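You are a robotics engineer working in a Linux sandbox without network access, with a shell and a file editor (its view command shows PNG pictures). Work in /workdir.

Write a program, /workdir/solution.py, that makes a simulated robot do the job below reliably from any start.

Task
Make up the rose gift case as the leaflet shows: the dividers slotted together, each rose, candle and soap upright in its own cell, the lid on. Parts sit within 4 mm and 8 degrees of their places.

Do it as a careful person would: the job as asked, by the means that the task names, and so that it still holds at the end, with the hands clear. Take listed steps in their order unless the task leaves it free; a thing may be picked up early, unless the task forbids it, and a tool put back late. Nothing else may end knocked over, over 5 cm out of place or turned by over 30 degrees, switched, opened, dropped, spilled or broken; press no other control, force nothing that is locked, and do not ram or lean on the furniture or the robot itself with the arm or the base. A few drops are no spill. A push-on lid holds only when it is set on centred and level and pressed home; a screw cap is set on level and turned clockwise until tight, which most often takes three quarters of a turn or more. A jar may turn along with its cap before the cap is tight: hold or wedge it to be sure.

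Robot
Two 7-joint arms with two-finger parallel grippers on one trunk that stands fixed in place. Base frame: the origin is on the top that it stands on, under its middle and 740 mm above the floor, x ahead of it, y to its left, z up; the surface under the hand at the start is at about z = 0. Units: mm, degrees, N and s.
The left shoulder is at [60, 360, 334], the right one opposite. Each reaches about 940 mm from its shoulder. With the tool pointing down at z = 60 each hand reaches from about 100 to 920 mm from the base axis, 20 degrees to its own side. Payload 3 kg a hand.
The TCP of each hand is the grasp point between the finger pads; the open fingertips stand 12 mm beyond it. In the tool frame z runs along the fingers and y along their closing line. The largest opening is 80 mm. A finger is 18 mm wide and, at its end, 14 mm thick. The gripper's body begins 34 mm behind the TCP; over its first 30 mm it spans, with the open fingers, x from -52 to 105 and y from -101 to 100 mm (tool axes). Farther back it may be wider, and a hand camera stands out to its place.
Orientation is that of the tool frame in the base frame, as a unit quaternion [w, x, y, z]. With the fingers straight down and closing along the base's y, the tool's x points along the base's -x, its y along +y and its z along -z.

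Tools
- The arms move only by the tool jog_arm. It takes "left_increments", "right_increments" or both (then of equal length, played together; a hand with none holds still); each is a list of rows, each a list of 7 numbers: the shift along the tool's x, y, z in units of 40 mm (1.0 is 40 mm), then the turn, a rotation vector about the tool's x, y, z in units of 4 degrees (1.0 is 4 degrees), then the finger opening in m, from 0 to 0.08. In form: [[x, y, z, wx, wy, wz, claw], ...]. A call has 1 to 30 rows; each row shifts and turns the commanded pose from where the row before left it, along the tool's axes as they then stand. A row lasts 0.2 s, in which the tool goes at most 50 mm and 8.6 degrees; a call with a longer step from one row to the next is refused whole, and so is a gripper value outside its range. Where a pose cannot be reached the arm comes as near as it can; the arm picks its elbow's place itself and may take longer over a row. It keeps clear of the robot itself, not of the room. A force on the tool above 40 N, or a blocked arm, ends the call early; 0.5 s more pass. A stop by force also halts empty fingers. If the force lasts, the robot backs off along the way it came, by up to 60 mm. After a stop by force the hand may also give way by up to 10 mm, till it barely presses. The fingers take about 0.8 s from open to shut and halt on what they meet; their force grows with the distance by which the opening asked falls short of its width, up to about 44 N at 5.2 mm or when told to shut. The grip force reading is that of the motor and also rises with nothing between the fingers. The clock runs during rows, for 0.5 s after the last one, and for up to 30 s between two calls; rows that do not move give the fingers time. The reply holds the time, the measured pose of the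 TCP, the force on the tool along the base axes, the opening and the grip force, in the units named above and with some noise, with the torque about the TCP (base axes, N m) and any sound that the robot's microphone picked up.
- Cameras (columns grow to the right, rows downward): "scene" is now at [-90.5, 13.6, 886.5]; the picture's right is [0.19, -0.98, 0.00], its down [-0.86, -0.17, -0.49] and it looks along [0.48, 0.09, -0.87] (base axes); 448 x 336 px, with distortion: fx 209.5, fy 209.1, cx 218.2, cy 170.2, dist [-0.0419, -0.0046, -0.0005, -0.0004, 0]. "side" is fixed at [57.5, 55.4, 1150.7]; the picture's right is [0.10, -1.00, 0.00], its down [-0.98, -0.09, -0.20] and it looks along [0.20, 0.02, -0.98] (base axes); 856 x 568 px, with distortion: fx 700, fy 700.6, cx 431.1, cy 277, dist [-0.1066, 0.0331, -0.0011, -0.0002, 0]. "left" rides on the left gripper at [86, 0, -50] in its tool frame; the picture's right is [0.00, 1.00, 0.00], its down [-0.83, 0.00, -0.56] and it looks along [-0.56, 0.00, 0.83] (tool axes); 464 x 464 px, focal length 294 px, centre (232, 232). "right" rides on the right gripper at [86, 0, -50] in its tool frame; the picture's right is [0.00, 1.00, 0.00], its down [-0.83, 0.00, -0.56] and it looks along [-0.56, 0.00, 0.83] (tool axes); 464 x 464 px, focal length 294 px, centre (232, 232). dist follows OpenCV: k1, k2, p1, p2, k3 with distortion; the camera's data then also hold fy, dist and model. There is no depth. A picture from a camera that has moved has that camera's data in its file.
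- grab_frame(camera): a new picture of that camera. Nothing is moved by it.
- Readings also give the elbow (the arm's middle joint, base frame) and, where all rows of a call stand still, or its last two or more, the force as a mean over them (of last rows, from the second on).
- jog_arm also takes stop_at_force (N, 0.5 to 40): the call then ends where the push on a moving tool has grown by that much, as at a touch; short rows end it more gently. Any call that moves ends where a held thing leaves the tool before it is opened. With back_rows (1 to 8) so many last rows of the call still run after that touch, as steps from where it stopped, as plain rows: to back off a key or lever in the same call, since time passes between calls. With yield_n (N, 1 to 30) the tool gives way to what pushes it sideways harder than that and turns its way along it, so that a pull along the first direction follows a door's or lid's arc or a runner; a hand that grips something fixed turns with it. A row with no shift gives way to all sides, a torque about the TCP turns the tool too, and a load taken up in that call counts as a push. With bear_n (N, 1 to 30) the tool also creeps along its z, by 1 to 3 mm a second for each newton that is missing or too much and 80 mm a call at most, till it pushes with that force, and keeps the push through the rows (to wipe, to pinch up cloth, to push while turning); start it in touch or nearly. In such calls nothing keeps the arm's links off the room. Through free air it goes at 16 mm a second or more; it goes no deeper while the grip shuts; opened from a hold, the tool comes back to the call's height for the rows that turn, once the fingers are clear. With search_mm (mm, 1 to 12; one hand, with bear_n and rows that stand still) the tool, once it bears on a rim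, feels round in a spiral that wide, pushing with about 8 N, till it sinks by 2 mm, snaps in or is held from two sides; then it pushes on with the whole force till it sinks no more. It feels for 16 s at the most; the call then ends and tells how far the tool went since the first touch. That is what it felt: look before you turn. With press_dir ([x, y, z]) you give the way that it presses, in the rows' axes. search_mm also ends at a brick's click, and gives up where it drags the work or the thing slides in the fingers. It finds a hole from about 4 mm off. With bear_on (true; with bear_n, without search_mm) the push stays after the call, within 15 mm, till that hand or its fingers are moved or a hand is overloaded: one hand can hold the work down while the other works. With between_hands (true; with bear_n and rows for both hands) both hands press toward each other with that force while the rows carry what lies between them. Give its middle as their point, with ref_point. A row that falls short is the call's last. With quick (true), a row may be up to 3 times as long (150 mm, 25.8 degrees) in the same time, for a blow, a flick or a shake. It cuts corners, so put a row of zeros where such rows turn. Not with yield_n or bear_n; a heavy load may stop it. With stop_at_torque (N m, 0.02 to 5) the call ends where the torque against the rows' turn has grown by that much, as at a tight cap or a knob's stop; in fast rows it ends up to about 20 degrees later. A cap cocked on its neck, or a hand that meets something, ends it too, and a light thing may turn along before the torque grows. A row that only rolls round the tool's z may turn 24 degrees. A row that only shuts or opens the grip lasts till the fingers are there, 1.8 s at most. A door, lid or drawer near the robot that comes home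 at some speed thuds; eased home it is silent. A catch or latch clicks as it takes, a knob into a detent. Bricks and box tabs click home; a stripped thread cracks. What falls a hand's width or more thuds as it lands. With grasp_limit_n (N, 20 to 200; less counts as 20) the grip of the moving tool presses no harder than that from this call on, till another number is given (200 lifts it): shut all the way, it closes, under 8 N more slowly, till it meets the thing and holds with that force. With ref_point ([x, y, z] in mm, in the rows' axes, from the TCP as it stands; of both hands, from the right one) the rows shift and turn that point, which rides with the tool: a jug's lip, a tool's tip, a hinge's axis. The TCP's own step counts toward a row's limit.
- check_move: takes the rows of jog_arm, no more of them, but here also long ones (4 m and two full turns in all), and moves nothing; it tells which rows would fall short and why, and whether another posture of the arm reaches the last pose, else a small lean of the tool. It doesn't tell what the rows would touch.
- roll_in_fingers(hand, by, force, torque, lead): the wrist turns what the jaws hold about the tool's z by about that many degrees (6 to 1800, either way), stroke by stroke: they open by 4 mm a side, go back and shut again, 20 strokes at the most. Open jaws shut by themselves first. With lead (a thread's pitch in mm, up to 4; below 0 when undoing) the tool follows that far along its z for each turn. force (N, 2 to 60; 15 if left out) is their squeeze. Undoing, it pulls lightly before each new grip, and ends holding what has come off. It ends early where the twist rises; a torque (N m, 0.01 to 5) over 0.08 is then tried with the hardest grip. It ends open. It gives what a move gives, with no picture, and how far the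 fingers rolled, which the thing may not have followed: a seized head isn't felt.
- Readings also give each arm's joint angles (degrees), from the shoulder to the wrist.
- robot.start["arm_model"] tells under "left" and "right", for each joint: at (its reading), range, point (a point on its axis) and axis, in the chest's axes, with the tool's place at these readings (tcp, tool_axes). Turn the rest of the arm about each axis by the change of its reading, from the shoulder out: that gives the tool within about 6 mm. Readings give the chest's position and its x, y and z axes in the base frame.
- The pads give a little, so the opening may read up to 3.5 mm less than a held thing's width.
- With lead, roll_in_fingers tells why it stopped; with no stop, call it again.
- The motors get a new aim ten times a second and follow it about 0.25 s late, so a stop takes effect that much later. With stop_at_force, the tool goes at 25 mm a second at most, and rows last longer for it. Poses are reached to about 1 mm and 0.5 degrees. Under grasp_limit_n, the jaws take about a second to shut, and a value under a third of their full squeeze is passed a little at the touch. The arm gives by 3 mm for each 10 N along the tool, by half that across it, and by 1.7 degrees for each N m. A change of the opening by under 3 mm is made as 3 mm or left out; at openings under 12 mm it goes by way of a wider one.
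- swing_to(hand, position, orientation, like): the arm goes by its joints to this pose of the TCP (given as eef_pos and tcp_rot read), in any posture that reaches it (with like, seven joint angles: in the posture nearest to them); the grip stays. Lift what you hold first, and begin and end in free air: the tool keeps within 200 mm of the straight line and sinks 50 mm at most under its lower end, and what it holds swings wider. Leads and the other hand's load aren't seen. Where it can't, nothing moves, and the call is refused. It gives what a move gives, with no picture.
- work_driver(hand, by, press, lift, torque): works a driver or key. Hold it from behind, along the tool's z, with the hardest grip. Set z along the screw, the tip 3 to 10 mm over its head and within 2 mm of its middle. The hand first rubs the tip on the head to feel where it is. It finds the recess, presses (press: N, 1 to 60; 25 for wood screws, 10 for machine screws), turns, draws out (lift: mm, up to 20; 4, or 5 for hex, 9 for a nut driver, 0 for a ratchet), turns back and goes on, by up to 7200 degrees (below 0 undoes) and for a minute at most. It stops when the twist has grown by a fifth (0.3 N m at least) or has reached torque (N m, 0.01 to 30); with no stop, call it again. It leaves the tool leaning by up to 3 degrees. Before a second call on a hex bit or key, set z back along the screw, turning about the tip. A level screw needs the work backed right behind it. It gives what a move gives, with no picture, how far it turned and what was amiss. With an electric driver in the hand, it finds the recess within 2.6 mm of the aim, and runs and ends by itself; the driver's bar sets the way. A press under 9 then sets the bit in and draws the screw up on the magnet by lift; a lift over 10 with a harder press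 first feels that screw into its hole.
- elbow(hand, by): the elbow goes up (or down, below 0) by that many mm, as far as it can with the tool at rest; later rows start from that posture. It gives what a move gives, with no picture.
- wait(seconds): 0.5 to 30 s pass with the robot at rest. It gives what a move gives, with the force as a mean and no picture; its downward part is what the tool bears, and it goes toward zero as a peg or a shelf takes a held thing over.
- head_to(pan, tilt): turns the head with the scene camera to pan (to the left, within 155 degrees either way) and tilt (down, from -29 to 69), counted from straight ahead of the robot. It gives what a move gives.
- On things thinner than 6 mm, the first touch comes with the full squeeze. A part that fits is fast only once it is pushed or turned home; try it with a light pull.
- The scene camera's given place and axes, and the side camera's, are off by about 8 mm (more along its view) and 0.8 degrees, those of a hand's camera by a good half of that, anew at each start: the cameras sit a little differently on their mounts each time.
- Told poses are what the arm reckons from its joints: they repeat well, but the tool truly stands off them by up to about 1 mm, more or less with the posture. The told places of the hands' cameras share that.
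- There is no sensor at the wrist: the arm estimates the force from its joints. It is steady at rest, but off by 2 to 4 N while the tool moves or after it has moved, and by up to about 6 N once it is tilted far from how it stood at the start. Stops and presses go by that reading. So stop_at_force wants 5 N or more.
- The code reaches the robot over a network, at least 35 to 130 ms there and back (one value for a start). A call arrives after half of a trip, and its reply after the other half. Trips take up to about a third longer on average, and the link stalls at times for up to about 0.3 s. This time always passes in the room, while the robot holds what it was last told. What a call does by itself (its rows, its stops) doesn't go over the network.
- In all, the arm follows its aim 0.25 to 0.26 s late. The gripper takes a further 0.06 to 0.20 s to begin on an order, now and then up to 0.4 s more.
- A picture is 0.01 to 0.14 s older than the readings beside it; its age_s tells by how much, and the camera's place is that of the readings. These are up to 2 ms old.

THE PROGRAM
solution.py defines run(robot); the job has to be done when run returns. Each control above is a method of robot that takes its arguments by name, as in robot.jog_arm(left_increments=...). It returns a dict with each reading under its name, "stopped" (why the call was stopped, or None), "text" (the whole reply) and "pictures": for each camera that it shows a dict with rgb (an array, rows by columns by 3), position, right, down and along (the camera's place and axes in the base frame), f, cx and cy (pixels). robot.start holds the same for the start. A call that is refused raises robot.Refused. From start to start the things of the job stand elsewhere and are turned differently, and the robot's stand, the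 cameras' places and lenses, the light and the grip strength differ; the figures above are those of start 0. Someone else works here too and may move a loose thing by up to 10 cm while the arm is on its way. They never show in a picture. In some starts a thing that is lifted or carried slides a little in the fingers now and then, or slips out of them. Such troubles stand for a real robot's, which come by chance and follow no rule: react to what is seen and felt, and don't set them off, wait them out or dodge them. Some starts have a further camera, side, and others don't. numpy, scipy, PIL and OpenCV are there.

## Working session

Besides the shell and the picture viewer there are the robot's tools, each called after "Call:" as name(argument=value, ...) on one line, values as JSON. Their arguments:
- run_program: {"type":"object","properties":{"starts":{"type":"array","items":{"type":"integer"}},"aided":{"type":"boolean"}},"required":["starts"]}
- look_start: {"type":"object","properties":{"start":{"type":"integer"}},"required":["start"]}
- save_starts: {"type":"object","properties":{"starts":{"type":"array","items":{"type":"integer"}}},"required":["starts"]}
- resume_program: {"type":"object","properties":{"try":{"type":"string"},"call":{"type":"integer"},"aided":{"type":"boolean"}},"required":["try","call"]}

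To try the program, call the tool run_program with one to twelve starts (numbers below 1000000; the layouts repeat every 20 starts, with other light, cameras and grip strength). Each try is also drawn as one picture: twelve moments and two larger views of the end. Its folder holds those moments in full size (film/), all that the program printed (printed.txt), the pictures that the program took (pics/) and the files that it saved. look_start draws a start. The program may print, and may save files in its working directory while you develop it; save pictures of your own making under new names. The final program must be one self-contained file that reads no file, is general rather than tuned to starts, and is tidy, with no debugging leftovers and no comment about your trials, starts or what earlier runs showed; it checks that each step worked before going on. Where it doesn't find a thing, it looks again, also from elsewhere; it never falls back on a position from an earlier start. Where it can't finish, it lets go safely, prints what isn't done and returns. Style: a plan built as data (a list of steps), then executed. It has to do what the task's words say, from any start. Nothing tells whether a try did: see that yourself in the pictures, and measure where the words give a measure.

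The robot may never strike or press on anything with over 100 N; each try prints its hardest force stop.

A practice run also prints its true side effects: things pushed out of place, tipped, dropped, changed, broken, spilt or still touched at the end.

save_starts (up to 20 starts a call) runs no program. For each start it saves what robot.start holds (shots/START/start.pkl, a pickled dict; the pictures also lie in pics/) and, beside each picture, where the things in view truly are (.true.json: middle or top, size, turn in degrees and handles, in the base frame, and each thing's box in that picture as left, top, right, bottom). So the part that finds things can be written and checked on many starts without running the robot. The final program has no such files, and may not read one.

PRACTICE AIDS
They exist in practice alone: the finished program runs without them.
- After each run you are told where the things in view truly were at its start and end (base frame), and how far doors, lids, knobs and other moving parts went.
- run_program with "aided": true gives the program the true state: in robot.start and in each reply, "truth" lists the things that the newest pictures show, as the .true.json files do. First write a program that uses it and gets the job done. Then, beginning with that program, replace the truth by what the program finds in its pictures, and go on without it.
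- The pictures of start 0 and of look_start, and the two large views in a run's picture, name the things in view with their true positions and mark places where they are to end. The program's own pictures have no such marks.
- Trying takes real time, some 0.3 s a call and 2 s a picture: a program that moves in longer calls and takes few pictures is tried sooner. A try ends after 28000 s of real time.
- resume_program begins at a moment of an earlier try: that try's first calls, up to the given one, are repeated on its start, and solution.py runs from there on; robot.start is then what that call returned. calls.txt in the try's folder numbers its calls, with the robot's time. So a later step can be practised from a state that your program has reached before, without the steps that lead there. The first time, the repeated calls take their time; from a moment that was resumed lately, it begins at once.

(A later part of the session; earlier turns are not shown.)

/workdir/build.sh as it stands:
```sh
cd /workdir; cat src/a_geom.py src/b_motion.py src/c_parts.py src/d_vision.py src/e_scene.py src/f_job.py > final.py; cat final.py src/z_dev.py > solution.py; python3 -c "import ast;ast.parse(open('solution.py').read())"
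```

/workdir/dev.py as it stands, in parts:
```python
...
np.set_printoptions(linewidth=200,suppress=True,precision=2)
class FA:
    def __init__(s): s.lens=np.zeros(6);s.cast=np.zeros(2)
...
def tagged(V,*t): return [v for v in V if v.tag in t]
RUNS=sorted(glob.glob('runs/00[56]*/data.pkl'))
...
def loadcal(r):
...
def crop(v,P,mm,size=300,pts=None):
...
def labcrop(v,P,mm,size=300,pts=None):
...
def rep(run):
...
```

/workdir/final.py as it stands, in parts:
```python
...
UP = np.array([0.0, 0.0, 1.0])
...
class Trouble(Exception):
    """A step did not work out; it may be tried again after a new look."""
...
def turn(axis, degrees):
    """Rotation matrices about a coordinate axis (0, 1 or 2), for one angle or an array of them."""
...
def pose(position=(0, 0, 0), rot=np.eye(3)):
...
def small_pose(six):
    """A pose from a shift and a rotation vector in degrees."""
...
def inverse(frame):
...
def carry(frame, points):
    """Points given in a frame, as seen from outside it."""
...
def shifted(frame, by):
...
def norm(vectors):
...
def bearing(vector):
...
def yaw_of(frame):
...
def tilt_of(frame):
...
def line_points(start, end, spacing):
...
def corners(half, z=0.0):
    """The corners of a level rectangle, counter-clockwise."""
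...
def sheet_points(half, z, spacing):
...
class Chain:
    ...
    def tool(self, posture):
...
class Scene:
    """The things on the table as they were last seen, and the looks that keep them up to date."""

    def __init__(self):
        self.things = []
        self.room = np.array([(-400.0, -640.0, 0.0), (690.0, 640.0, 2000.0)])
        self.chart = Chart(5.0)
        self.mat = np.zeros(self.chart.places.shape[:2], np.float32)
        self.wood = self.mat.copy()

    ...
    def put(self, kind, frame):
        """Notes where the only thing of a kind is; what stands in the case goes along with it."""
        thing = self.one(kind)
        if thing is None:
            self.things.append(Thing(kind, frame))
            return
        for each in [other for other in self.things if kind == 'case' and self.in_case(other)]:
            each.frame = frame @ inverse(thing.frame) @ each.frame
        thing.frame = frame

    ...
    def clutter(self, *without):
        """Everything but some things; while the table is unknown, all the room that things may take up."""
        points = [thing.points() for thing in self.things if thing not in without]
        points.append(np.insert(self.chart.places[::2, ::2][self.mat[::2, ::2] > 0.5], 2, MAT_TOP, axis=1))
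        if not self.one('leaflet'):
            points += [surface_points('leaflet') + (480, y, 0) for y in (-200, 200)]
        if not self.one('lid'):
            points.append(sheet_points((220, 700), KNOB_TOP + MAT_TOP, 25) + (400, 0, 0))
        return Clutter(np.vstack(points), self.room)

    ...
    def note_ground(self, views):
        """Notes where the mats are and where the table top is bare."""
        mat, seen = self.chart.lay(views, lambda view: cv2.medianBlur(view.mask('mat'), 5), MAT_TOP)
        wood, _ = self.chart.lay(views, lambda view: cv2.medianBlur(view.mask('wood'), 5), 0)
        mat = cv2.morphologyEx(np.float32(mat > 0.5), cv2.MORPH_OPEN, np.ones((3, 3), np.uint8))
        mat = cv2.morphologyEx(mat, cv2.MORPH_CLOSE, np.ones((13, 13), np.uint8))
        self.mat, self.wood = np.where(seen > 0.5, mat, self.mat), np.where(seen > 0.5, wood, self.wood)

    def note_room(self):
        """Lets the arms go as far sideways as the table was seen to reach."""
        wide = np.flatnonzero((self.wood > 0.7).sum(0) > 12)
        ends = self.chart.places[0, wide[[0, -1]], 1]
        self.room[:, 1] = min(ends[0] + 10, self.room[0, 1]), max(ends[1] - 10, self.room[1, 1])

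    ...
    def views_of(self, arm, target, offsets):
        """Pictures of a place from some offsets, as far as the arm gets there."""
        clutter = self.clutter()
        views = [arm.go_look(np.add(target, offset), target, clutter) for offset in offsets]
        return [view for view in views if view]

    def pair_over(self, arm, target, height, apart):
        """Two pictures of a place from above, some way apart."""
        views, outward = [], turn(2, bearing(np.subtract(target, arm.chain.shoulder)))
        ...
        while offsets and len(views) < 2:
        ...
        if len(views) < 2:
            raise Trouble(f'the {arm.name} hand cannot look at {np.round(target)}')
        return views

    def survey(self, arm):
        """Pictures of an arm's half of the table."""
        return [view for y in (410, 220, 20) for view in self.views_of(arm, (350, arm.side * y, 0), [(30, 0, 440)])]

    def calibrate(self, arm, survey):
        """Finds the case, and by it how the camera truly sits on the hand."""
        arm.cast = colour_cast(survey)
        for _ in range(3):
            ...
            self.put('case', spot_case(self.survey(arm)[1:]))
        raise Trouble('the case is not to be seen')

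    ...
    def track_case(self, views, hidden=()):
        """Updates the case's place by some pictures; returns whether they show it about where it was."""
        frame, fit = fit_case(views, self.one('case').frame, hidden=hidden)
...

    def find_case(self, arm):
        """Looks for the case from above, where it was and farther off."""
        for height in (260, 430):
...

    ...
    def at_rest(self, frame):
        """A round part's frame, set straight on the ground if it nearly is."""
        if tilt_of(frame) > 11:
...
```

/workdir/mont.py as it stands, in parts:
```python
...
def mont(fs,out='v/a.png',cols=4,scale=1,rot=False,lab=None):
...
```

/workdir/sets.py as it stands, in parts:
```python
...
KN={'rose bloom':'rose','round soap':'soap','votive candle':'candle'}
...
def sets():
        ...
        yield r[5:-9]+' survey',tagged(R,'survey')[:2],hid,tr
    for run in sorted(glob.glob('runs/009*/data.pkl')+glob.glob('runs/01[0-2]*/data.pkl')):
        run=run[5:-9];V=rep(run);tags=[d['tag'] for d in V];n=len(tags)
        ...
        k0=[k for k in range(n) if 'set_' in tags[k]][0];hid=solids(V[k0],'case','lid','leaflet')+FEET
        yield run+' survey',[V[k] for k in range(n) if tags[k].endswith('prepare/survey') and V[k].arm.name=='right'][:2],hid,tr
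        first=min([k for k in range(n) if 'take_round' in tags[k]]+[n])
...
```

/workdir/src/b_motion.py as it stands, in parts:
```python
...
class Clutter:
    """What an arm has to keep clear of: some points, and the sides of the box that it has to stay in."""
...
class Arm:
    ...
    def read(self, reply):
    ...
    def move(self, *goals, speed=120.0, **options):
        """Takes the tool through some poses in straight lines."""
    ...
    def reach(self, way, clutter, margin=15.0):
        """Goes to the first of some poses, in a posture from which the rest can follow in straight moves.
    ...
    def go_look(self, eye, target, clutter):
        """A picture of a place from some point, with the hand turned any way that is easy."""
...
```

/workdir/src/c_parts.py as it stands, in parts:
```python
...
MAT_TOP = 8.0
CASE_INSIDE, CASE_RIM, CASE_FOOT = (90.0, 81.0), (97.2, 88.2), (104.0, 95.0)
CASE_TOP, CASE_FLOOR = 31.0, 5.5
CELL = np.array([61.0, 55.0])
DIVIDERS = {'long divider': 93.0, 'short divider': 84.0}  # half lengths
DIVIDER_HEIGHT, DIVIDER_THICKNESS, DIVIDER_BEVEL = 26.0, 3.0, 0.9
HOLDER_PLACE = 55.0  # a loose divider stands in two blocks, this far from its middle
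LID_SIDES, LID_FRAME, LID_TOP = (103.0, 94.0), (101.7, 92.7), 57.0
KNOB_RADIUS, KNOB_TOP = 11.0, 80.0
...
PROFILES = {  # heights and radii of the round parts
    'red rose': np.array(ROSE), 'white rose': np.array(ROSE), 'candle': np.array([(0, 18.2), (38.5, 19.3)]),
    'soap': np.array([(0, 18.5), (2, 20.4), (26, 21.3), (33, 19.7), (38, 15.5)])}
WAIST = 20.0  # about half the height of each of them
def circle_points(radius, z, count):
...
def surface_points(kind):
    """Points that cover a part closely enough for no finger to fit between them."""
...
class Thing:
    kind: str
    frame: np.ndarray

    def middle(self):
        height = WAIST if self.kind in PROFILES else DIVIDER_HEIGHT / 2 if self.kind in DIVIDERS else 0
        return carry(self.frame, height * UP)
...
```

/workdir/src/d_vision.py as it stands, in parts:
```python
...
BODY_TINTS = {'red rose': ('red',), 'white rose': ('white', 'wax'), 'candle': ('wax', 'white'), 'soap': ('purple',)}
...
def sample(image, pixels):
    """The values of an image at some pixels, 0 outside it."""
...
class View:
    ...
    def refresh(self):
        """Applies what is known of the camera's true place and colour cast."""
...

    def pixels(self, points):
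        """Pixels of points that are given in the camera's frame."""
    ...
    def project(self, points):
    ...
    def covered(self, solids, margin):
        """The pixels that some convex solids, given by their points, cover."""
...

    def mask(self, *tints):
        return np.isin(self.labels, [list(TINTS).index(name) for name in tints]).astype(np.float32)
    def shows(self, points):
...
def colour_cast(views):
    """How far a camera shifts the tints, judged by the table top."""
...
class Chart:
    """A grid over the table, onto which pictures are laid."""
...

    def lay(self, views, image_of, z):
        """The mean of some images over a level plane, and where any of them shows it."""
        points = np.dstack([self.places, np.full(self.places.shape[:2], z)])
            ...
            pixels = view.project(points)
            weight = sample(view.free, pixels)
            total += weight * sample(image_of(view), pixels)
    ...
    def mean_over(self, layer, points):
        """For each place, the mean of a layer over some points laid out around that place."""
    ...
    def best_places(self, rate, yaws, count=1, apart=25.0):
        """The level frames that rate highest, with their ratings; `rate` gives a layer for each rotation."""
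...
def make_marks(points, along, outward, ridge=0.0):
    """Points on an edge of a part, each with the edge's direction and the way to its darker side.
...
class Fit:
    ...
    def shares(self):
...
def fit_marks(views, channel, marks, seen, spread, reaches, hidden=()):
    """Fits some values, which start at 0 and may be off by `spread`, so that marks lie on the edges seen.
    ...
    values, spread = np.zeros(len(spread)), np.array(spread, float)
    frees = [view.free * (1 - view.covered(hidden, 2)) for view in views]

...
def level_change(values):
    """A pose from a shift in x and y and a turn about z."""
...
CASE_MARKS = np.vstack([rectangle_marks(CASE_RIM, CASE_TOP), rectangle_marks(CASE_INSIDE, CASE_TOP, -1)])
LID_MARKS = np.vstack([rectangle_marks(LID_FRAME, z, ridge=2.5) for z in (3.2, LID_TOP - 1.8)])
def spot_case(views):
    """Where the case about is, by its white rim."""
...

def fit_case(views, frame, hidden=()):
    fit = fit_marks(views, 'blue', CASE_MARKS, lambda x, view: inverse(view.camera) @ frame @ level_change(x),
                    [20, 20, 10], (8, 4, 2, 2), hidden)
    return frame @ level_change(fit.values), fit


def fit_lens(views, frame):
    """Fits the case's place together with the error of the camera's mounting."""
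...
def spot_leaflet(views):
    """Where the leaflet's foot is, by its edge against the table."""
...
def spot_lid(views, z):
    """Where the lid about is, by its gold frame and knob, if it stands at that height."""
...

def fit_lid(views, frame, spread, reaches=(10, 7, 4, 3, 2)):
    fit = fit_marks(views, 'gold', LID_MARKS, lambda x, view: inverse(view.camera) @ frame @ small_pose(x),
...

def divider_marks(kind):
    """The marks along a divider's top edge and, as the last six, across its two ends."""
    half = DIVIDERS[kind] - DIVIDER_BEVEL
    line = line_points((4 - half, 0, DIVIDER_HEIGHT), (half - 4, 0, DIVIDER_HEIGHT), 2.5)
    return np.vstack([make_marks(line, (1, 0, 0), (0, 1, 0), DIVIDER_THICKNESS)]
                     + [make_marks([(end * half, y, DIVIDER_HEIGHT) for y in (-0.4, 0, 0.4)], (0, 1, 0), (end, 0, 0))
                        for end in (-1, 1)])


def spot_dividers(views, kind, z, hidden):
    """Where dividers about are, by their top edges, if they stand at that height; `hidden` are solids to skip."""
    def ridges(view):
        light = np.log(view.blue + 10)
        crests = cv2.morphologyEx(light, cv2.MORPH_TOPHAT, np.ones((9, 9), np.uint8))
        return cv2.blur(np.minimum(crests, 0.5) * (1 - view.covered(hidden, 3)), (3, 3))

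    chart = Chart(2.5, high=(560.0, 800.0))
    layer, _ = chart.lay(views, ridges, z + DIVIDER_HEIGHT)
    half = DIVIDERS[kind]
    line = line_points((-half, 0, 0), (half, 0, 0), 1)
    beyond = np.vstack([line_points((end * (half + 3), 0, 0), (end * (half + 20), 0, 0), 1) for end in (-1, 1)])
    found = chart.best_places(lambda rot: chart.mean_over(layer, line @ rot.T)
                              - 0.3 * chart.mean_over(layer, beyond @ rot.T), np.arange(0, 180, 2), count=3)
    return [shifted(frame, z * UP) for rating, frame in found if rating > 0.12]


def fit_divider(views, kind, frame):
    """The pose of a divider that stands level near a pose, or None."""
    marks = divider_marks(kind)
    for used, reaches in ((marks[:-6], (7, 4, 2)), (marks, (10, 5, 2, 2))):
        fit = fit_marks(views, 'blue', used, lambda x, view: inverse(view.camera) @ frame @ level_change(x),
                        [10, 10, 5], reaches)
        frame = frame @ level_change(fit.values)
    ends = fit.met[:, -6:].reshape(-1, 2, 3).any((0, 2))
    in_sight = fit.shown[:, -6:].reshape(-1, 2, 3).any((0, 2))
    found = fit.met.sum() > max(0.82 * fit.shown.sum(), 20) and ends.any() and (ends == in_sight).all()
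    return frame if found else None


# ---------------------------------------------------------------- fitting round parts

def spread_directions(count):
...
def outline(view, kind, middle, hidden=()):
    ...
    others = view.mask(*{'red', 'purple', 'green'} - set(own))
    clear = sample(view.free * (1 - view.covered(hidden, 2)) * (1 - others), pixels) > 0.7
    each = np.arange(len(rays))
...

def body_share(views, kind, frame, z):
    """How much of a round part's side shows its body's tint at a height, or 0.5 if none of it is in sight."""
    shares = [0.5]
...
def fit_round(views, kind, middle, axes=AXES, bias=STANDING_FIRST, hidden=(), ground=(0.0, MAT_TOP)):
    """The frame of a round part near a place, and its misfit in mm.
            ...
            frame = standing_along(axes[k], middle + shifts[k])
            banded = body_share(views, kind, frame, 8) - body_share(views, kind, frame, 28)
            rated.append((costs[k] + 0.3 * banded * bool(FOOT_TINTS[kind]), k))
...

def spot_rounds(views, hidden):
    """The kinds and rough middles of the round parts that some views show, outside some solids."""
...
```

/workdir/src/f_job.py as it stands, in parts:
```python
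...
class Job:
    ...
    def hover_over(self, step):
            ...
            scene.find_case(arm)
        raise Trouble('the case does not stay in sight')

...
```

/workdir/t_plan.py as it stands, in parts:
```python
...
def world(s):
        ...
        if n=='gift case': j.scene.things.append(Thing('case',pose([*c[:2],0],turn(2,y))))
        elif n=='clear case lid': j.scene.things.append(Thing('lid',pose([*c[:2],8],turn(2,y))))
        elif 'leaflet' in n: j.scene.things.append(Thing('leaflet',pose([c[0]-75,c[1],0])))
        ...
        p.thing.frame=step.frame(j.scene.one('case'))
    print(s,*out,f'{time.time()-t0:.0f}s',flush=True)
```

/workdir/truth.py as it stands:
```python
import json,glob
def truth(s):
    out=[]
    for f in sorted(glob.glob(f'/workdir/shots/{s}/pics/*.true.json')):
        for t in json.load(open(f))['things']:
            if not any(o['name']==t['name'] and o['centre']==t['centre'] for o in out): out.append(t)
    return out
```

```bash
cd /workdir && python3 - <<'E'
s=open('src/c_parts.py').read()
s=s.replace("DIVIDER_HEIGHT, DIVIDER_THICKNESS, DIVIDER_BEVEL = 26.0, 3.0, 0.9","DIVIDER_HEIGHT, DIVIDER_THICKNESS = 26.0, 3.0\nDIVIDER_END = np.array([(-1.3, 0), (0, 3), (0, 23), (-1.3, 26)])  # the corners of an end, along and up")
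s=s.replace("""    frame: np.ndarray

    def middle""","""    frame: np.ndarray
    step: object = None  # the step for which it was set in the case

    def middle""")
s+='''
    def solids(self):
        """Convex pieces, each given by points, that cover the thing."""
        if self.kind != 'case':
            return [self.points()]
        rings = [corners(CASE_INSIDE, CASE_FLOOR), corners(CASE_INSIDE, CASE_TOP), corners(CASE_RIM, CASE_TOP),
                 corners(CASE_FOOT, 14), corners(CASE_FOOT, 0)]
        return [carry(self.frame, np.vstack([ring[[k - 1, k]] for ring in rings])) for k in range(4)]
'''
open('src/c_parts.py','w').write(s)

s=open('src/d_vision.py').read()
s=s.replace('''    def mask(self, *tints):''','''    def clear_of(self, solids):
        """The pixels that show neither the fingers nor some solids."""
        return self.free * (1 - self.covered(solids, 2))

    def mask(self, *tints):''')
s=s.replace('''    def pixels(self, points):''','''    def align(self, seen, true):
        """Shifts the camera so that what it shows at one pose comes to lie at another."""
        self.camera = true @ inverse(seen) @ self.camera
        self.eye = self.camera[:3, 3]

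    def pixels(self, points):''')
s=s.replace('''    def lay(self, views, image_of, z):
        """The mean of some images over a level plane, and where any of them shows it."""''','''    def lay(self, views, image_of, z, hidden=()):
        """The mean of some images over a level plane, and where any of them shows it past some solids."""''')
s=s.replace("weight = sample(view.free, pixels)","weight = sample(view.clear_of(hidden), pixels)")
s=s.replace("frees = [view.free * (1 - view.covered(hidden, 2)) for view in views]","frees = [view.clear_of(hidden) for view in views]")
s=s.replace("clear = sample(view.free * (1 - view.covered(hidden, 2)) * (1 - others), pixels) > 0.7","clear = sample(view.clear_of(hidden) * (1 - others), pixels) > 0.7")
s=s.replace('''def fit_case(views, frame, hidden=()):
    fit = fit_marks(views, 'blue', CASE_MARKS, lambda x, view: inverse(view.camera) @ frame @ level_change(x),
                    [20, 20, 10], (8, 4, 2, 2), hidden)
    return frame @ level_change(fit.values), fit
''','''def both_ways(frame):
    """A frame and the same turned by a quarter, as a rough look may mistake a box's length for its width."""
    return [frame, frame @ pose(rot=turn(2, 90))]


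def fit_level(views, marks, frame, spread, reaches, hidden=()):
    """Shifts and turns a part in its own plane until its marks lie on the edges seen."""
    fit = fit_marks(views, 'blue', marks, lambda x, view: inverse(view.camera) @ frame @ level_change(x),
                    spread, reaches, hidden)
    return frame @ level_change(fit.values), fit


def fit_free(views, channel, marks, frame, spread, reaches, hidden=()):
    """As `fit_level`, but in all six ways that a part can move."""
    fit = fit_marks(views, channel, marks, lambda x, view: inverse(view.camera) @ frame @ small_pose(x),
                    spread, reaches, hidden)
    return frame @ small_pose(fit.values), fit


def best_fit(results):
    """Of some results that each end in a fit, the one with the most marks met."""
    return max(results, key=lambda result: result[-1].met.sum())
''')
a=s.index("def fit_lid(");b=s.index("# ---------------------------------------------------------------- fitting round parts")
s=s[:a]+'''def divider_marks(kind):
    """The marks along a divider's top edge."""
    half = DIVIDERS[kind] - 5
    return make_marks(line_points((-half, 0, DIVIDER_HEIGHT), (half, 0, DIVIDER_HEIGHT), 2.5),
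                      (1, 0, 0), (0, 1, 0), DIVIDER_THICKNESS)


def spot_dividers(views, z, hidden):
    """The kinds and rough frames of the dividers that stand at a height, by their top edges."""
    def ridges(view):
        crests = cv2.morphologyEx(np.log(view.blue + 10), cv2.MORPH_TOPHAT, np.ones((9, 9), np.uint8))
        return cv2.blur(np.minimum(crests, 0.5) * (1 - view.covered(hidden, 3)), (3, 3))

    def stretches(start, end):
        return np.vstack([line_points((side * start, 0, 0), (side * end, 0, 0), 1) for side in (-1, 1)])

    chart, found = Chart(2.0, high=(600.0, 800.0)), []
    layer, _ = chart.lay(views, ridges, z + DIVIDER_HEIGHT)
    for kind, half in DIVIDERS.items():
        parts = ((0.6, stretches(0, half)), (0.4, stretches(half - 10, half - 2)), (-0.4, stretches(half + 2, half + 10)))
        places = chart.best_places(lambda rot: sum(share * chart.mean_over(layer, points @ rot.T)
                                                   for share, points in parts), np.arange(0, 180, 2), count=5)
        found += [(rating, kind, shifted(frame, z * UP)) for rating, frame in places if rating > 0.12]
    return [entry[1:] for entry in sorted(found, key=lambda entry: -entry[0])]


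def near_end_shift(view, kind, frame, reach):
    """How far a divider that is seen edge on lies shifted along its length, or None if its end doesn't show."""
    eye = carry(inverse(frame), view.eye)
    end = np.sign(eye[0])
    outline_points = DIVIDER_END + (DIVIDERS[kind], 0)
    along, up = outline_points[np.argmax((outline_points[:, 0] - end * eye[0]) / (eye[2] - outline_points[:, 1]))]
    shifts, window = np.arange(-reach, reach, 0.2), 8
    points = np.array([[(end * (along + shift), across, up) for shift in shifts] for across in (0, -3, 3)])
    pixels = view.project(carry(frame, points))
    middle, left, right = np.log(sample(view.rgb[..., 0], pixels) + 10)
    crest = np.where(sample(view.free, pixels).min(0) > 0.99, np.clip(middle - (left + right) / 2, 0, 0.4), np.nan)
    drops = np.nan_to_num(np.convolve(crest, np.repeat([-1, 1], window) / window, 'valid'))
    return end * (shifts[drops.argmax() + window] - 0.1) if drops.max() > 0.12 else None


'''+s[b:]
s=s.replace('''def body_share(views, kind, frame, z):
    """How much of a round part's side shows''','''def body_share(views, kind, frame):
    """How much of a round part's outline, as far as it is in sight, is filled with its body's tint."""
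    areas = [view.covered([Thing(kind, frame).points()], 0) * view.free for view in views]
    filled = sum((area * view.mask(*BODY_TINTS[kind])).sum() for area, view in zip(areas, views))
    return filled / max(np.sum(areas), 1)


def side_share(views, kind, frame, z):
    """How much of a round part's side shows''')
s=s.replace("banded = body_share(views, kind, frame, 8) - body_share(views, kind, frame, 28)","banded = side_share(views, kind, frame, 8) - side_share(views, kind, frame, 28)")
a=s.index("def spot_rounds(")
s=s[:a]+'''def spot_rounds(views, hidden, room):
    """The kinds and rough middles of the round parts that some views show past some solids."""
    chart, found = Chart(3.0, (90.0, room[0, 1] + 30), room[1, :2] - 30), []
    disc = np.vstack([circle_points(radius, 0, 12) for radius in (3, 7, 11, 14)])
    halo = circle_points(36, 0, 40)
    for kind in ('red rose', 'soap', 'candle'):
        tints = BODY_TINTS[kind] + ('green',) * (kind != 'soap')
        layer, _ = chart.lay(views, lambda view: view.mask(*tints), WAIST + 10, hidden)
        rating = chart.mean_over(layer, disc) - 0.7 * chart.mean_over(layer, halo)
        for value, frame in chart.best_places(lambda _: rating, [0], count=7, apart=32):
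            middle = frame[:3, 3] + (WAIST + 6) * UP
            if value > 0.4 and sum(view.shows(middle)[0] for view in views) > 1:
                found.append((pale_kind(views, middle, hidden) if kind == 'candle' else kind, middle))
    return found


def pale_kind(views, middle, hidden):
    """Whether a pale part is a candle, smooth with a gold band, or the white rose, creased with a green foot."""
    creases, foot = [0.0], 0.0
    for view in views:
        near = view.covered([middle + 30 * spread_directions(60)], 0) * view.clear_of(hidden) > 0
        light = np.log(view.blue + 10)
        pale = cv2.erode(view.mask('white', 'wax'), np.ones((5, 5), np.uint8)) > 0
        creases += list(np.abs(light - cv2.GaussianBlur(light, (0, 0), 1.5))[near & pale])
        foot += (view.mask('green') - view.mask('gold'))[near].sum() / max(near.sum(), 1) / len(views)
    return 'white rose' if np.median(creases) + 0.2 * foot > 0.02 else 'candle'
'''
open('src/d_vision.py','w').write(s)
E
cat > src/e_scene.py <<'E'


# ---------------------------------------------------------------- what is known of the table

FEET = [np.vstack([circle_points(radius, z, 12) for z in (0, 330)]) + (x, y, 0)
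        for x, y, radius in ((35, 360, 110), (35, -360, 110), (0, 0, 70))]


class Scene:
    """The things on the table as they were last seen, and the looks that keep them up to date."""

    def __init__(self):
        self.things = []
        self.room = np.array([(-400.0, -640.0, 0.0), (690.0, 640.0, 2000.0)])
        self.chart = Chart(5.0)
        self.mat = np.zeros(self.chart.places.shape[:2], np.float32)
        self.wood = self.mat.copy()

    def all(self, *kinds):
        return [thing for thing in self.things if thing.kind in kinds]

    def one(self, kind):
        return next(iter(self.all(kind)), None)

    def loose(self, *kinds):
        return [thing for thing in self.all(*kinds) if thing.step is None]

    def put(self, kind, frame):
        """Notes where the only thing of a kind is; what stands in the case goes along with it."""
        thing = self.one(kind)
        if thing is None:
            self.things.append(Thing(kind, frame))
            return
        if frame[:3, 0] @ thing.frame[:3, 0] < 0:
            frame = frame @ pose(rot=turn(2, 180))
        for each in [other for other in self.things if kind == 'case' and self.in_case(other)]:
            each.frame = frame @ inverse(thing.frame) @ each.frame
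        thing.frame = frame

    def in_case(self, thing):
        case = self.one('case')
        return thing is not case and (np.abs(carry(inverse(case.frame), thing.middle())[:2]) < CASE_INSIDE).all()

    def clutter(self, *without):
        """Everything but some things; while the table is unknown, all the room that things may take up."""
        points = [thing.points() for thing in self.things if thing not in without]
        points.append(np.insert(self.chart.places[::2, ::2][self.mat[::2, ::2] > 0.5], 2, MAT_TOP, axis=1))
        if not self.one('leaflet'):
            points += [surface_points('leaflet') + (480, y, 0) for y in (-200, 200)]
        if not self.one('case') or not self.wood.any():
            points.append(sheet_points((220, 700), KNOB_TOP + MAT_TOP, 25) + (400, 0, 0))
        return Clutter(np.vstack(points), self.room)

    def solids(self, *kinds):
        return [solid for thing in self.all(*kinds) for solid in thing.solids()]

    def screens(self):
        """The solids that may hide a round part or be mistaken for one."""
        return self.solids('case', 'lid', 'leaflet') + FEET + [
            thing.points() for thing in self.all(*DIVIDERS) if self.in_case(thing)]

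    def ground_at(self, point):
        if self.in_case(Thing('spot', pose(point))):
            return CASE_FLOOR
        cell = np.round((point[:2] - self.chart.places[0, 0]) / self.chart.step).astype(int)
        return MAT_TOP * (self.mat[*np.clip(cell, 0, np.array(self.mat.shape) - 1)] > 0.5)

    def free_places(self, thing):
        """Level poses for a thing with room around them, the nearest first."""
        chart, points = self.chart, np.vstack([other.points() for other in self.things if other is not thing] + FEET)
        gaps = cKDTree(points[points[:, 2] < 120, :2]).query(chart.places, distance_upper_bound=100)[0]
        if thing.kind == 'lid':
            rot = turn(2, yaw_of(thing.frame))
            foot = sheet_points(LID_SIDES, 0, 5) @ rot.T
            free = chart.mean_over(np.float32(gaps > 38), foot) > 0.9999
            free &= chart.mean_over(np.float32(np.abs(chart.places[..., 1]) < self.room[1, 1] - 60), foot) > 0.9999
        else:
            rot, foot = np.eye(3), sheet_points((26, 26), 0, 4)
            bare = np.float32(self.wood > 0.5) * (1 - self.mat)
            free = (gaps > 50) & (np.maximum(chart.mean_over(self.mat, foot), chart.mean_over(bare, foot)) > 0.97)
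        spots = chart.places[::5, ::5][free[::5, ::5] & (chart.places[::5, ::5, 0] < self.room[1, 0] - 160)]
        spots = spots[np.argsort(norm(spots - thing.middle()[:2]))]
        return [pose((*spot, self.ground_at(np.append(spot, 0))), rot) for spot in spots]

    # ---- looks

    def views_of(self, arm, target, offsets):
        """Pictures of a place from some offsets, as far as the arm gets there."""
        clutter = self.clutter()
        views = [arm.go_look(np.add(target, offset), target, clutter) for offset in offsets]
        return [view for view in views if view]

    def pair_over(self, arm, target, height, apart, yaw=None):
        """Two pictures of a place from above, some way apart across a direction."""
        views, outward = [], turn(2, bearing(np.subtract(target, arm.chain.shoulder)) if yaw is None else yaw)
        offsets = [outward @ (x * apart, y * apart, height) for x, y in ((0, -0.5), (0, 0.5), (0.7, 0), (-0.7, 0))]
        offsets[:2] = sorted(offsets[:2], key=lambda offset: norm(target + offset - arm.tool[:3, 3]))
        while offsets and len(views) < 2:
            views += self.views_of(arm, target, [offsets.pop(0)])
        if len(views) < 2:
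            raise Trouble(f'the {arm.name} hand cannot look at {np.round(target)}')
        return views

    def survey(self, arm, height=440):
        """Pictures of an arm's half of the table."""
        return [view for y in (410, 220, 20) for view in self.views_of(arm, (350, arm.side * y, 0), [(30, 0, height)])]

    def calibrate(self, arm, survey):
        """Finds the case, and by it how the camera truly sits on the hand."""
        arm.cast = colour_cast(survey)
        rough = spot_case(survey)
        for height in (400, 480, 440):
            views = self.views_of(arm, rough[:3, 3] + CASE_TOP * UP,
                                  [(20, 0, 330), (-10, 75, 215), (-75, 0, 165), (-10, -75, 215), (30, 0, 190)])
            frame, lens, fit = best_fit([fit_lens(views, guess) for guess in both_ways(spot_case(views[:2]))])
            if len(views) > 2 and fit.shares().min() > 0.65:
                arm.lens = lens
                self.put('case', frame)
                for view in survey:
                    view.refresh()
                return
            rough = spot_case(self.survey(arm, height)[1:])
        raise Trouble('the case is not to be seen')

    def track_case(self, views, hidden=()):
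        """Updates the case's place by some pictures; returns whether they show it about where it was."""
        hidden = list(hidden) + self.solids(*PROFILES)
        frame, fit = fit_level(views, CASE_MARKS, self.one('case').frame, [20, 20, 10], (8, 4, 2, 2), hidden)
        along = np.abs(CASE_MARKS[:, 3]) > 0.5
        seen = fit.shares().min() > 0.55 and min(fit.met[:, along].sum(), fit.met[:, ~along].sum()) >= 10
        LOG('case', seen, fit.values, fit.shares(), fit.met[:, along].sum(), fit.met[:, ~along].sum())
        if seen:
            self.put('case', frame)
        return seen

    def find_case(self, arm, hidden=lambda view: []):
        """Looks for the case from above, where it was and farther off."""
        for height in (280, 430):
            views = self.pair_over(arm, self.one('case').frame[:3, 3], height, 110)
            frame, fit = best_fit([fit_level(views, CASE_MARKS, guess, [20, 20, 10], (12, 8, 4, 2, 2))
                                   for guess in both_ways(spot_case(views))])
            if fit.shares().min() > 0.55 and fit.met.sum() > 200:
                self.put('case', frame)
                return
        raise Trouble('the case is not to be seen')

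    def inspect(self, arm, spot, height):
        """Two pictures of a spot in the case, each aligned by the case's rim."""
        for _ in range(2):
            case = self.one('case').frame
            views = self.pair_over(arm, carry(case, spot), height, 130, yaw_of(case) + 45)
            if self.track_case(views):
                case = self.one('case').frame
                for view in views:
                    view.align(fit_free([view], 'blue', CASE_MARKS, case, [2, 2, 1, 0.3, 0.3, 0.5], (3, 2),
                                        self.solids(*PROFILES))[0], case)
                return views
            self.find_case(arm)
        raise Trouble('the case does not stay in sight')

    # ---- what pictures tell

    def note_ground(self, views):
        """Notes where the mats are and where the table top is bare."""
        mat, seen = self.chart.lay(views, lambda view: cv2.medianBlur(view.mask('mat'), 5), MAT_TOP)
        wood, _ = self.chart.lay(views, lambda view: cv2.medianBlur(view.mask('wood'), 5), 0)
        mat = cv2.morphologyEx(np.float32(mat > 0.5), cv2.MORPH_OPEN, np.ones((3, 3), np.uint8))
        mat = cv2.morphologyEx(mat, cv2.MORPH_CLOSE, np.ones((13, 13), np.uint8))
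        self.mat, self.wood = np.where(seen > 0.5, mat, self.mat), np.where(seen > 0.5, wood, self.wood)

    def note_room(self):
        """Lets the arms go as far sideways as the table was seen to reach."""
        wide = np.flatnonzero((self.wood > 0.7).sum(0) > 12)
        ends = self.chart.places[0, wide[[0, -1]], 1]
        self.room[:, 1] = min(ends[0] + 10, self.room[0, 1]), max(ends[1] - 10, self.room[1, 1])

    def note_leaflet(self, views):
        rating, frame = spot_leaflet(views)
        if rating > 0.6:
            self.put('leaflet', frame)

    def update(self, views):
        """Notes the loose things that some pictures show; returns them."""
        return self.note_lid(views) + self.note_dividers(views) + self.note_rounds(views)

    def note_lid(self, views):
        rating, rough = spot_lid(views, MAT_TOP)
        frame, fit = best_fit([fit_free(views, 'gold', LID_MARKS, guess, [10, 10, 4, 4, 4, 10], (10, 7, 4, 3, 2))
                               for guess in both_ways(rough)])
        LOG('lid', rating, frame[:3, 3], fit.met.sum(), fit.shown.sum())
        if rating < 0.8 or fit.met.sum() < max(0.5 * fit.shown.sum(), 150):
            return []
        self.put('lid', frame)
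        return self.all('lid')

    def note_dividers(self, views):
        found = []
        for kind, rough in spot_dividers(views, MAT_TOP, [self.one('case').points()] + self.solids('lid', 'leaflet')):
            frame, fit = fit_level(views, divider_marks(kind), rough, [0.1, 10, 5], (7, 4, 2))
            new = all((np.abs(carry(inverse(other.frame), frame[:3, 3])[:2]) > (150, 12)).any() for other in found)
            if new and fit.met.sum() > 0.82 * fit.shown.sum() and (fit.shown.mean(1) > 0.9).sum() > 1:
                found.append(Thing(kind, frame))
        for thing in self.loose(*DIVIDERS):
            fit = fit_level(views, divider_marks(thing.kind), thing.frame, [0.1, 2, 1], (3, 2))[1]
            if fit.shown.mean() > 0.8 and fit.met.sum() < 0.4 * fit.shown.sum():
                self.things.remove(thing)
        return self.replace(found, DIVIDERS)

    def note_rounds(self, views):
        hidden, found = self.screens(), []
        for kind, middle in spot_rounds(views, hidden, self.room):
            if any(thing.step and norm((thing.middle() - middle)[:2]) < 22 for thing in self.all(kind)):
                continue
            frame, misfit = fit_round(views, kind, middle, hidden=hidden)
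            if misfit < 2.5 and body_share(views, kind, frame) > 0.25:
                found.append(Thing(kind, self.at_rest(frame)))
        for thing in self.loose(*PROFILES):
            in_sight = [view for view in views if view.shows(thing.points()).all()]
            if in_sight and body_share(in_sight, thing.kind, thing.frame) < 0.15:
                self.things.remove(thing)
        return self.replace(found, PROFILES)

    def replace(self, found, kinds):
        """Notes some loose things in place of those of some kinds that were thought to be there."""
        for thing in found:
            for other in self.loose(*kinds):
                if norm(other.middle() - thing.middle()) < 25:
                    self.things.remove(other)
            self.things.append(thing)
        return [thing for thing in found if thing in self.things]

    def at_rest(self, frame):
        """A round part's frame, set straight on the ground if it nearly is."""
        if tilt_of(frame) > 11:
            return frame
        middle = carry(frame, (WAIST + 5) * UP)
        return pose([*middle[:2], self.ground_at(middle)])
E
sed -i 's/^class FA:/def LOG(*a): pass\nclass FA:/' dev.py
cat > t_sur.py <<'E'
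exec(open('sets.py').read())
def LOG(*a):
    if a[0]=='lid': LID.append(f'{a[1]:.1f}:{a[3]}/{a[4]}')
def surveys():
    for r in RUNS:
        A,V,T,c=loadcal(r);yield r[5:-9],[tagged(V[h],'survey') for h in('left','right')],c
    for run in sorted(glob.glob('runs/009*/data.pkl')+glob.glob('runs/01[0-2]*/data.pkl')):
        run=run[5:-9];V=rep(run);tags=[d['tag'] for d in V];n=len(tags)
        if run=='009_start13': continue
        k0=[k for k in range(n) if 'prepare' not in tags[k]][0]
        yield run,[[V[k] for k in range(n) if tags[k].endswith('prepare/survey') and V[k].arm.name==h] for h in('left','right')],[t for t in V[k0].things if t.kind=='case'][0].frame
for i,(name,S,c) in enumerate(surveys()):
    if i%2!=int(sys.argv[1]): continue
    t0=time.time();LID=[];sc=Scene();sc.put('case',c)
    for vs in S: sc.note_ground(vs)
    sc.note_room();sc.note_leaflet(S[0]+S[1])
    for vs in S: sc.update(vs)
    T=truth(int(name.split('start')[1])%20);out=[];used=[]
    for t in T:
        n=t['name'];k={'clear case lid':'lid'}.get(n,KN.get(n,n))
        if k not in('lid','rose','soap','candle','long divider','short divider'): continue
        L=[x for x in sc.things if x.kind.endswith(k)];d=[norm((x.middle()-t['centre'])[:2]) for x in L]
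        if not L or min(d)>20: out.append(f'MISS {k}{t["centre"]}');continue
        x=L[int(np.argmin(d))];used.append(x)
        if min(d)>3.5 or abs(tilt_of(x.frame)-t['tilt'])>15: out.append(f'{k} d{min(d):.0f} tilt{tilt_of(x.frame):.0f}/{t["tilt"]}')
    out+=[f'FALSE {x.kind}{x.middle().round()}' for x in sc.things if x not in used and x.kind not in('case','leaflet')]
    print(name,len(sc.all('white rose')),LID,out,f'{time.time()-t0:.0f}s',flush=True)
E
cat > par.sh <<'E'
export OMP_NUM_THREADS=1 OPENBLAS_NUM_THREADS=1
python3 $1 0 $2 > v/p1.txt 2>&1 & python3 $1 1 $2 > v/p2.txt 2>&1; wait; cat v/p1.txt v/p2.txt
E
sh par.sh t_sur.py
```

```text
005_start13 1 ['1.6:503/569', '0.5:206/388'] ['MISS long divider[165.0, 296.0, 21.0]', 'MISS long divider[205.0, 297.0, 21.0]', 'lid d4 tilt3/4', 'FALSE short divider[205. 288.  21.]', 'FALSE short divider[165. 286.  21.]'] 19s
006_start0 1 ['1.6:434/553', '0.5:54/727'] [] 22s
006_start11 1 ['1.8:732/869', '0.6:305/697'] [] 19s
006_start15 1 ['1.5:799/905', '0.6:17/238'] ['lid d4 tilt4/4'] 17s
006_start2 1 ['1.9:812/928', '0.5:38/251'] ['FALSE candle[333. -93.  28.]'] 18s
006_start5 1 ['1.9:896/1019', '0.7:45/269'] ['MISS rose[393.0, -534.0, 29.0]', 'MISS rose[480.0, -590.0, 18.0]'] 15s
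009_start2 1 ['1.8:747/868', '0.8:203/248'] ['rose d4 tilt74/78', 'lid d4 tilt3/0'] 16s
009_start7 1 ['1.8:816/967', '1.2:163/218'] ['rose d1 tilt16/0', 'lid d5 tilt5/0'] 17s
005_start8 1 ['1.5:402/571', '0.5:128/518'] ['candle d4 tilt88/69', 'MISS rose[292.0, -448.0, 29.0]', 'MISS soap[456.0, -332.0, 27.0]', 'rose d3 tilt21/0'] 18s
006_start10 1 ['1.9:756/909', '0.7:21/137'] ['rose d1 tilt15/0'] 21s
006_start14 1 ['1.7:483/544', '0.7:149/470'] [] 17s
006_start18 1 ['1.7:735/802', '0.5:88/843'] ['rose d2 tilt53/78'] 16s
006_start4 1 ['1.8:793/951', '0.6:8/270'] [] 15s
006_start9 1 ['1.8:783/873', '0.5:337/672'] ['soap d2 tilt0/16'] 17s
009_start4 1 ['1.8:614/882', '0.6:7/249'] ['MISS long divider[206.0, 342.0, 21.0]', 'MISS long divider[246.0, 336.0, 21.0]'] 15s
```

```bash
cd /workdir && cat > t1.py <<'E'
exec(open('t_sur.py').read().split('for i,(name')[0]);LID=[]
ims=[];lab=[]
for name,S,c in surveys():
    if name not in('009_start4','005_start13','006_start2'): continue
    sc=Scene();sc.put('case',c)
    for vs in S: sc.note_ground(vs)
    sc.note_room();sc.note_leaflet(S[0]+S[1]);vs=S[0];sc.note_lid(vs)
    if name=='006_start2':
        import cProfile;cProfile.run('sc.update(S[1])','v/prof')
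        for v in S[1][1:]: ims+=[crop(v,(333,-93,28),130,300),labcrop(v,(333,-93,28),130,300,np.vstack(sc.solids('case')))];lab+=['','']
        continue
    for kind,rough in spot_dividers(vs,8,[sc.one('case').points()]+sc.solids('lid','leaflet'))[:5]:
        frame,fit=fit_level(vs,divider_marks(kind),rough,[0.1,10,5],(7,4,2));print(name,kind,frame[:2,3],round(yaw_of(frame)),fit.met.sum(1),fit.shown.sum(1))
    P=np.array([[206,342,34] if '4' in name[4:] else [185,296,34]])[0]
    for v in vs[:2]: ims.append(crop(v,P,260,300));lab.append(name)
mont(ims,cols=4,lab=lab)
import pstats;pstats.Stats('v/prof').sort_stats('cumtime').print_stats(14)
E
python3 t1.py | cut -c1-150 | grep -v '^$'
```

```text
005_start13 short divider [204.99 288.03] 91 [63 62] [65 65]
005_start13 short divider [165.03 286.04] 91 [63 63] [65 65]
005_start13 long divider [204.85 296.  ] 91 [71 70] [72 72]
005_start13 long divider [164.84 296.  ] 91 [70 69] [72 72]
005_start13 short divider [164.53 312.02] 91 [62 61] [65 65]
009_start4 long divider [246.69 337.88] 80 [ 1 70  0] [72 72  0]
009_start4 long divider [207.43 345.75] 80 [ 2 69  0] [72 72  0]
009_start4 short divider [ 215.84 -276.01] 92 [ 0  0 44] [ 0  0 62]
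009_start4 short divider [ 217.25 -320.03] 92 [ 0  0 44] [ 0  0 44]
009_start4 short divider [245.22 329.79] 80 [ 1 63  0] [65 65  0]
Sun Dec 27 07:56:20 2026    v/prof
         226572 function calls (226440 primitive calls) in 11.122 seconds
   Ordered by: cumulative time
   List reduced from 314 to 14 due to restriction <14>
   ncalls  tottime  percall  cumtime  percall filename:lineno(function)
        1    0.001    0.001   11.122   11.122 {built-in method builtins.exec}
        1    0.000    0.000   11.121   11.121 <string>:1(<module>)
        1    0.000    0.000   11.121   11.121 <string>:182(update)
        6    0.044    0.007    7.784    1.297 <string>:116(best_places)
        1    0.000    0.000    7.496    7.496 <string>:196(note_dividers)
        1    0.001    0.001    7.235    7.235 <string>:295(spot_dividers)
      607    0.052    0.000    7.198    0.012 <string>:108(mean_over)
      607    7.050    0.012    7.050    0.012 {filter2D}
      203    0.066    0.000    6.903    0.034 {built-in method builtins.sum}
      180    0.002    0.000    6.873    0.038 <string>:308(<lambda>)
      720    0.124    0.000    6.805    0.009 <string>:308(<genexpr>)
        1    0.001    0.001    2.824    2.824 <string>:209(note_rounds)
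       12    0.648    0.054    2.523    0.210 <string>:393(fit_round)
        1    0.000    0.000    0.801    0.801 <string>:186(note_lid)
```

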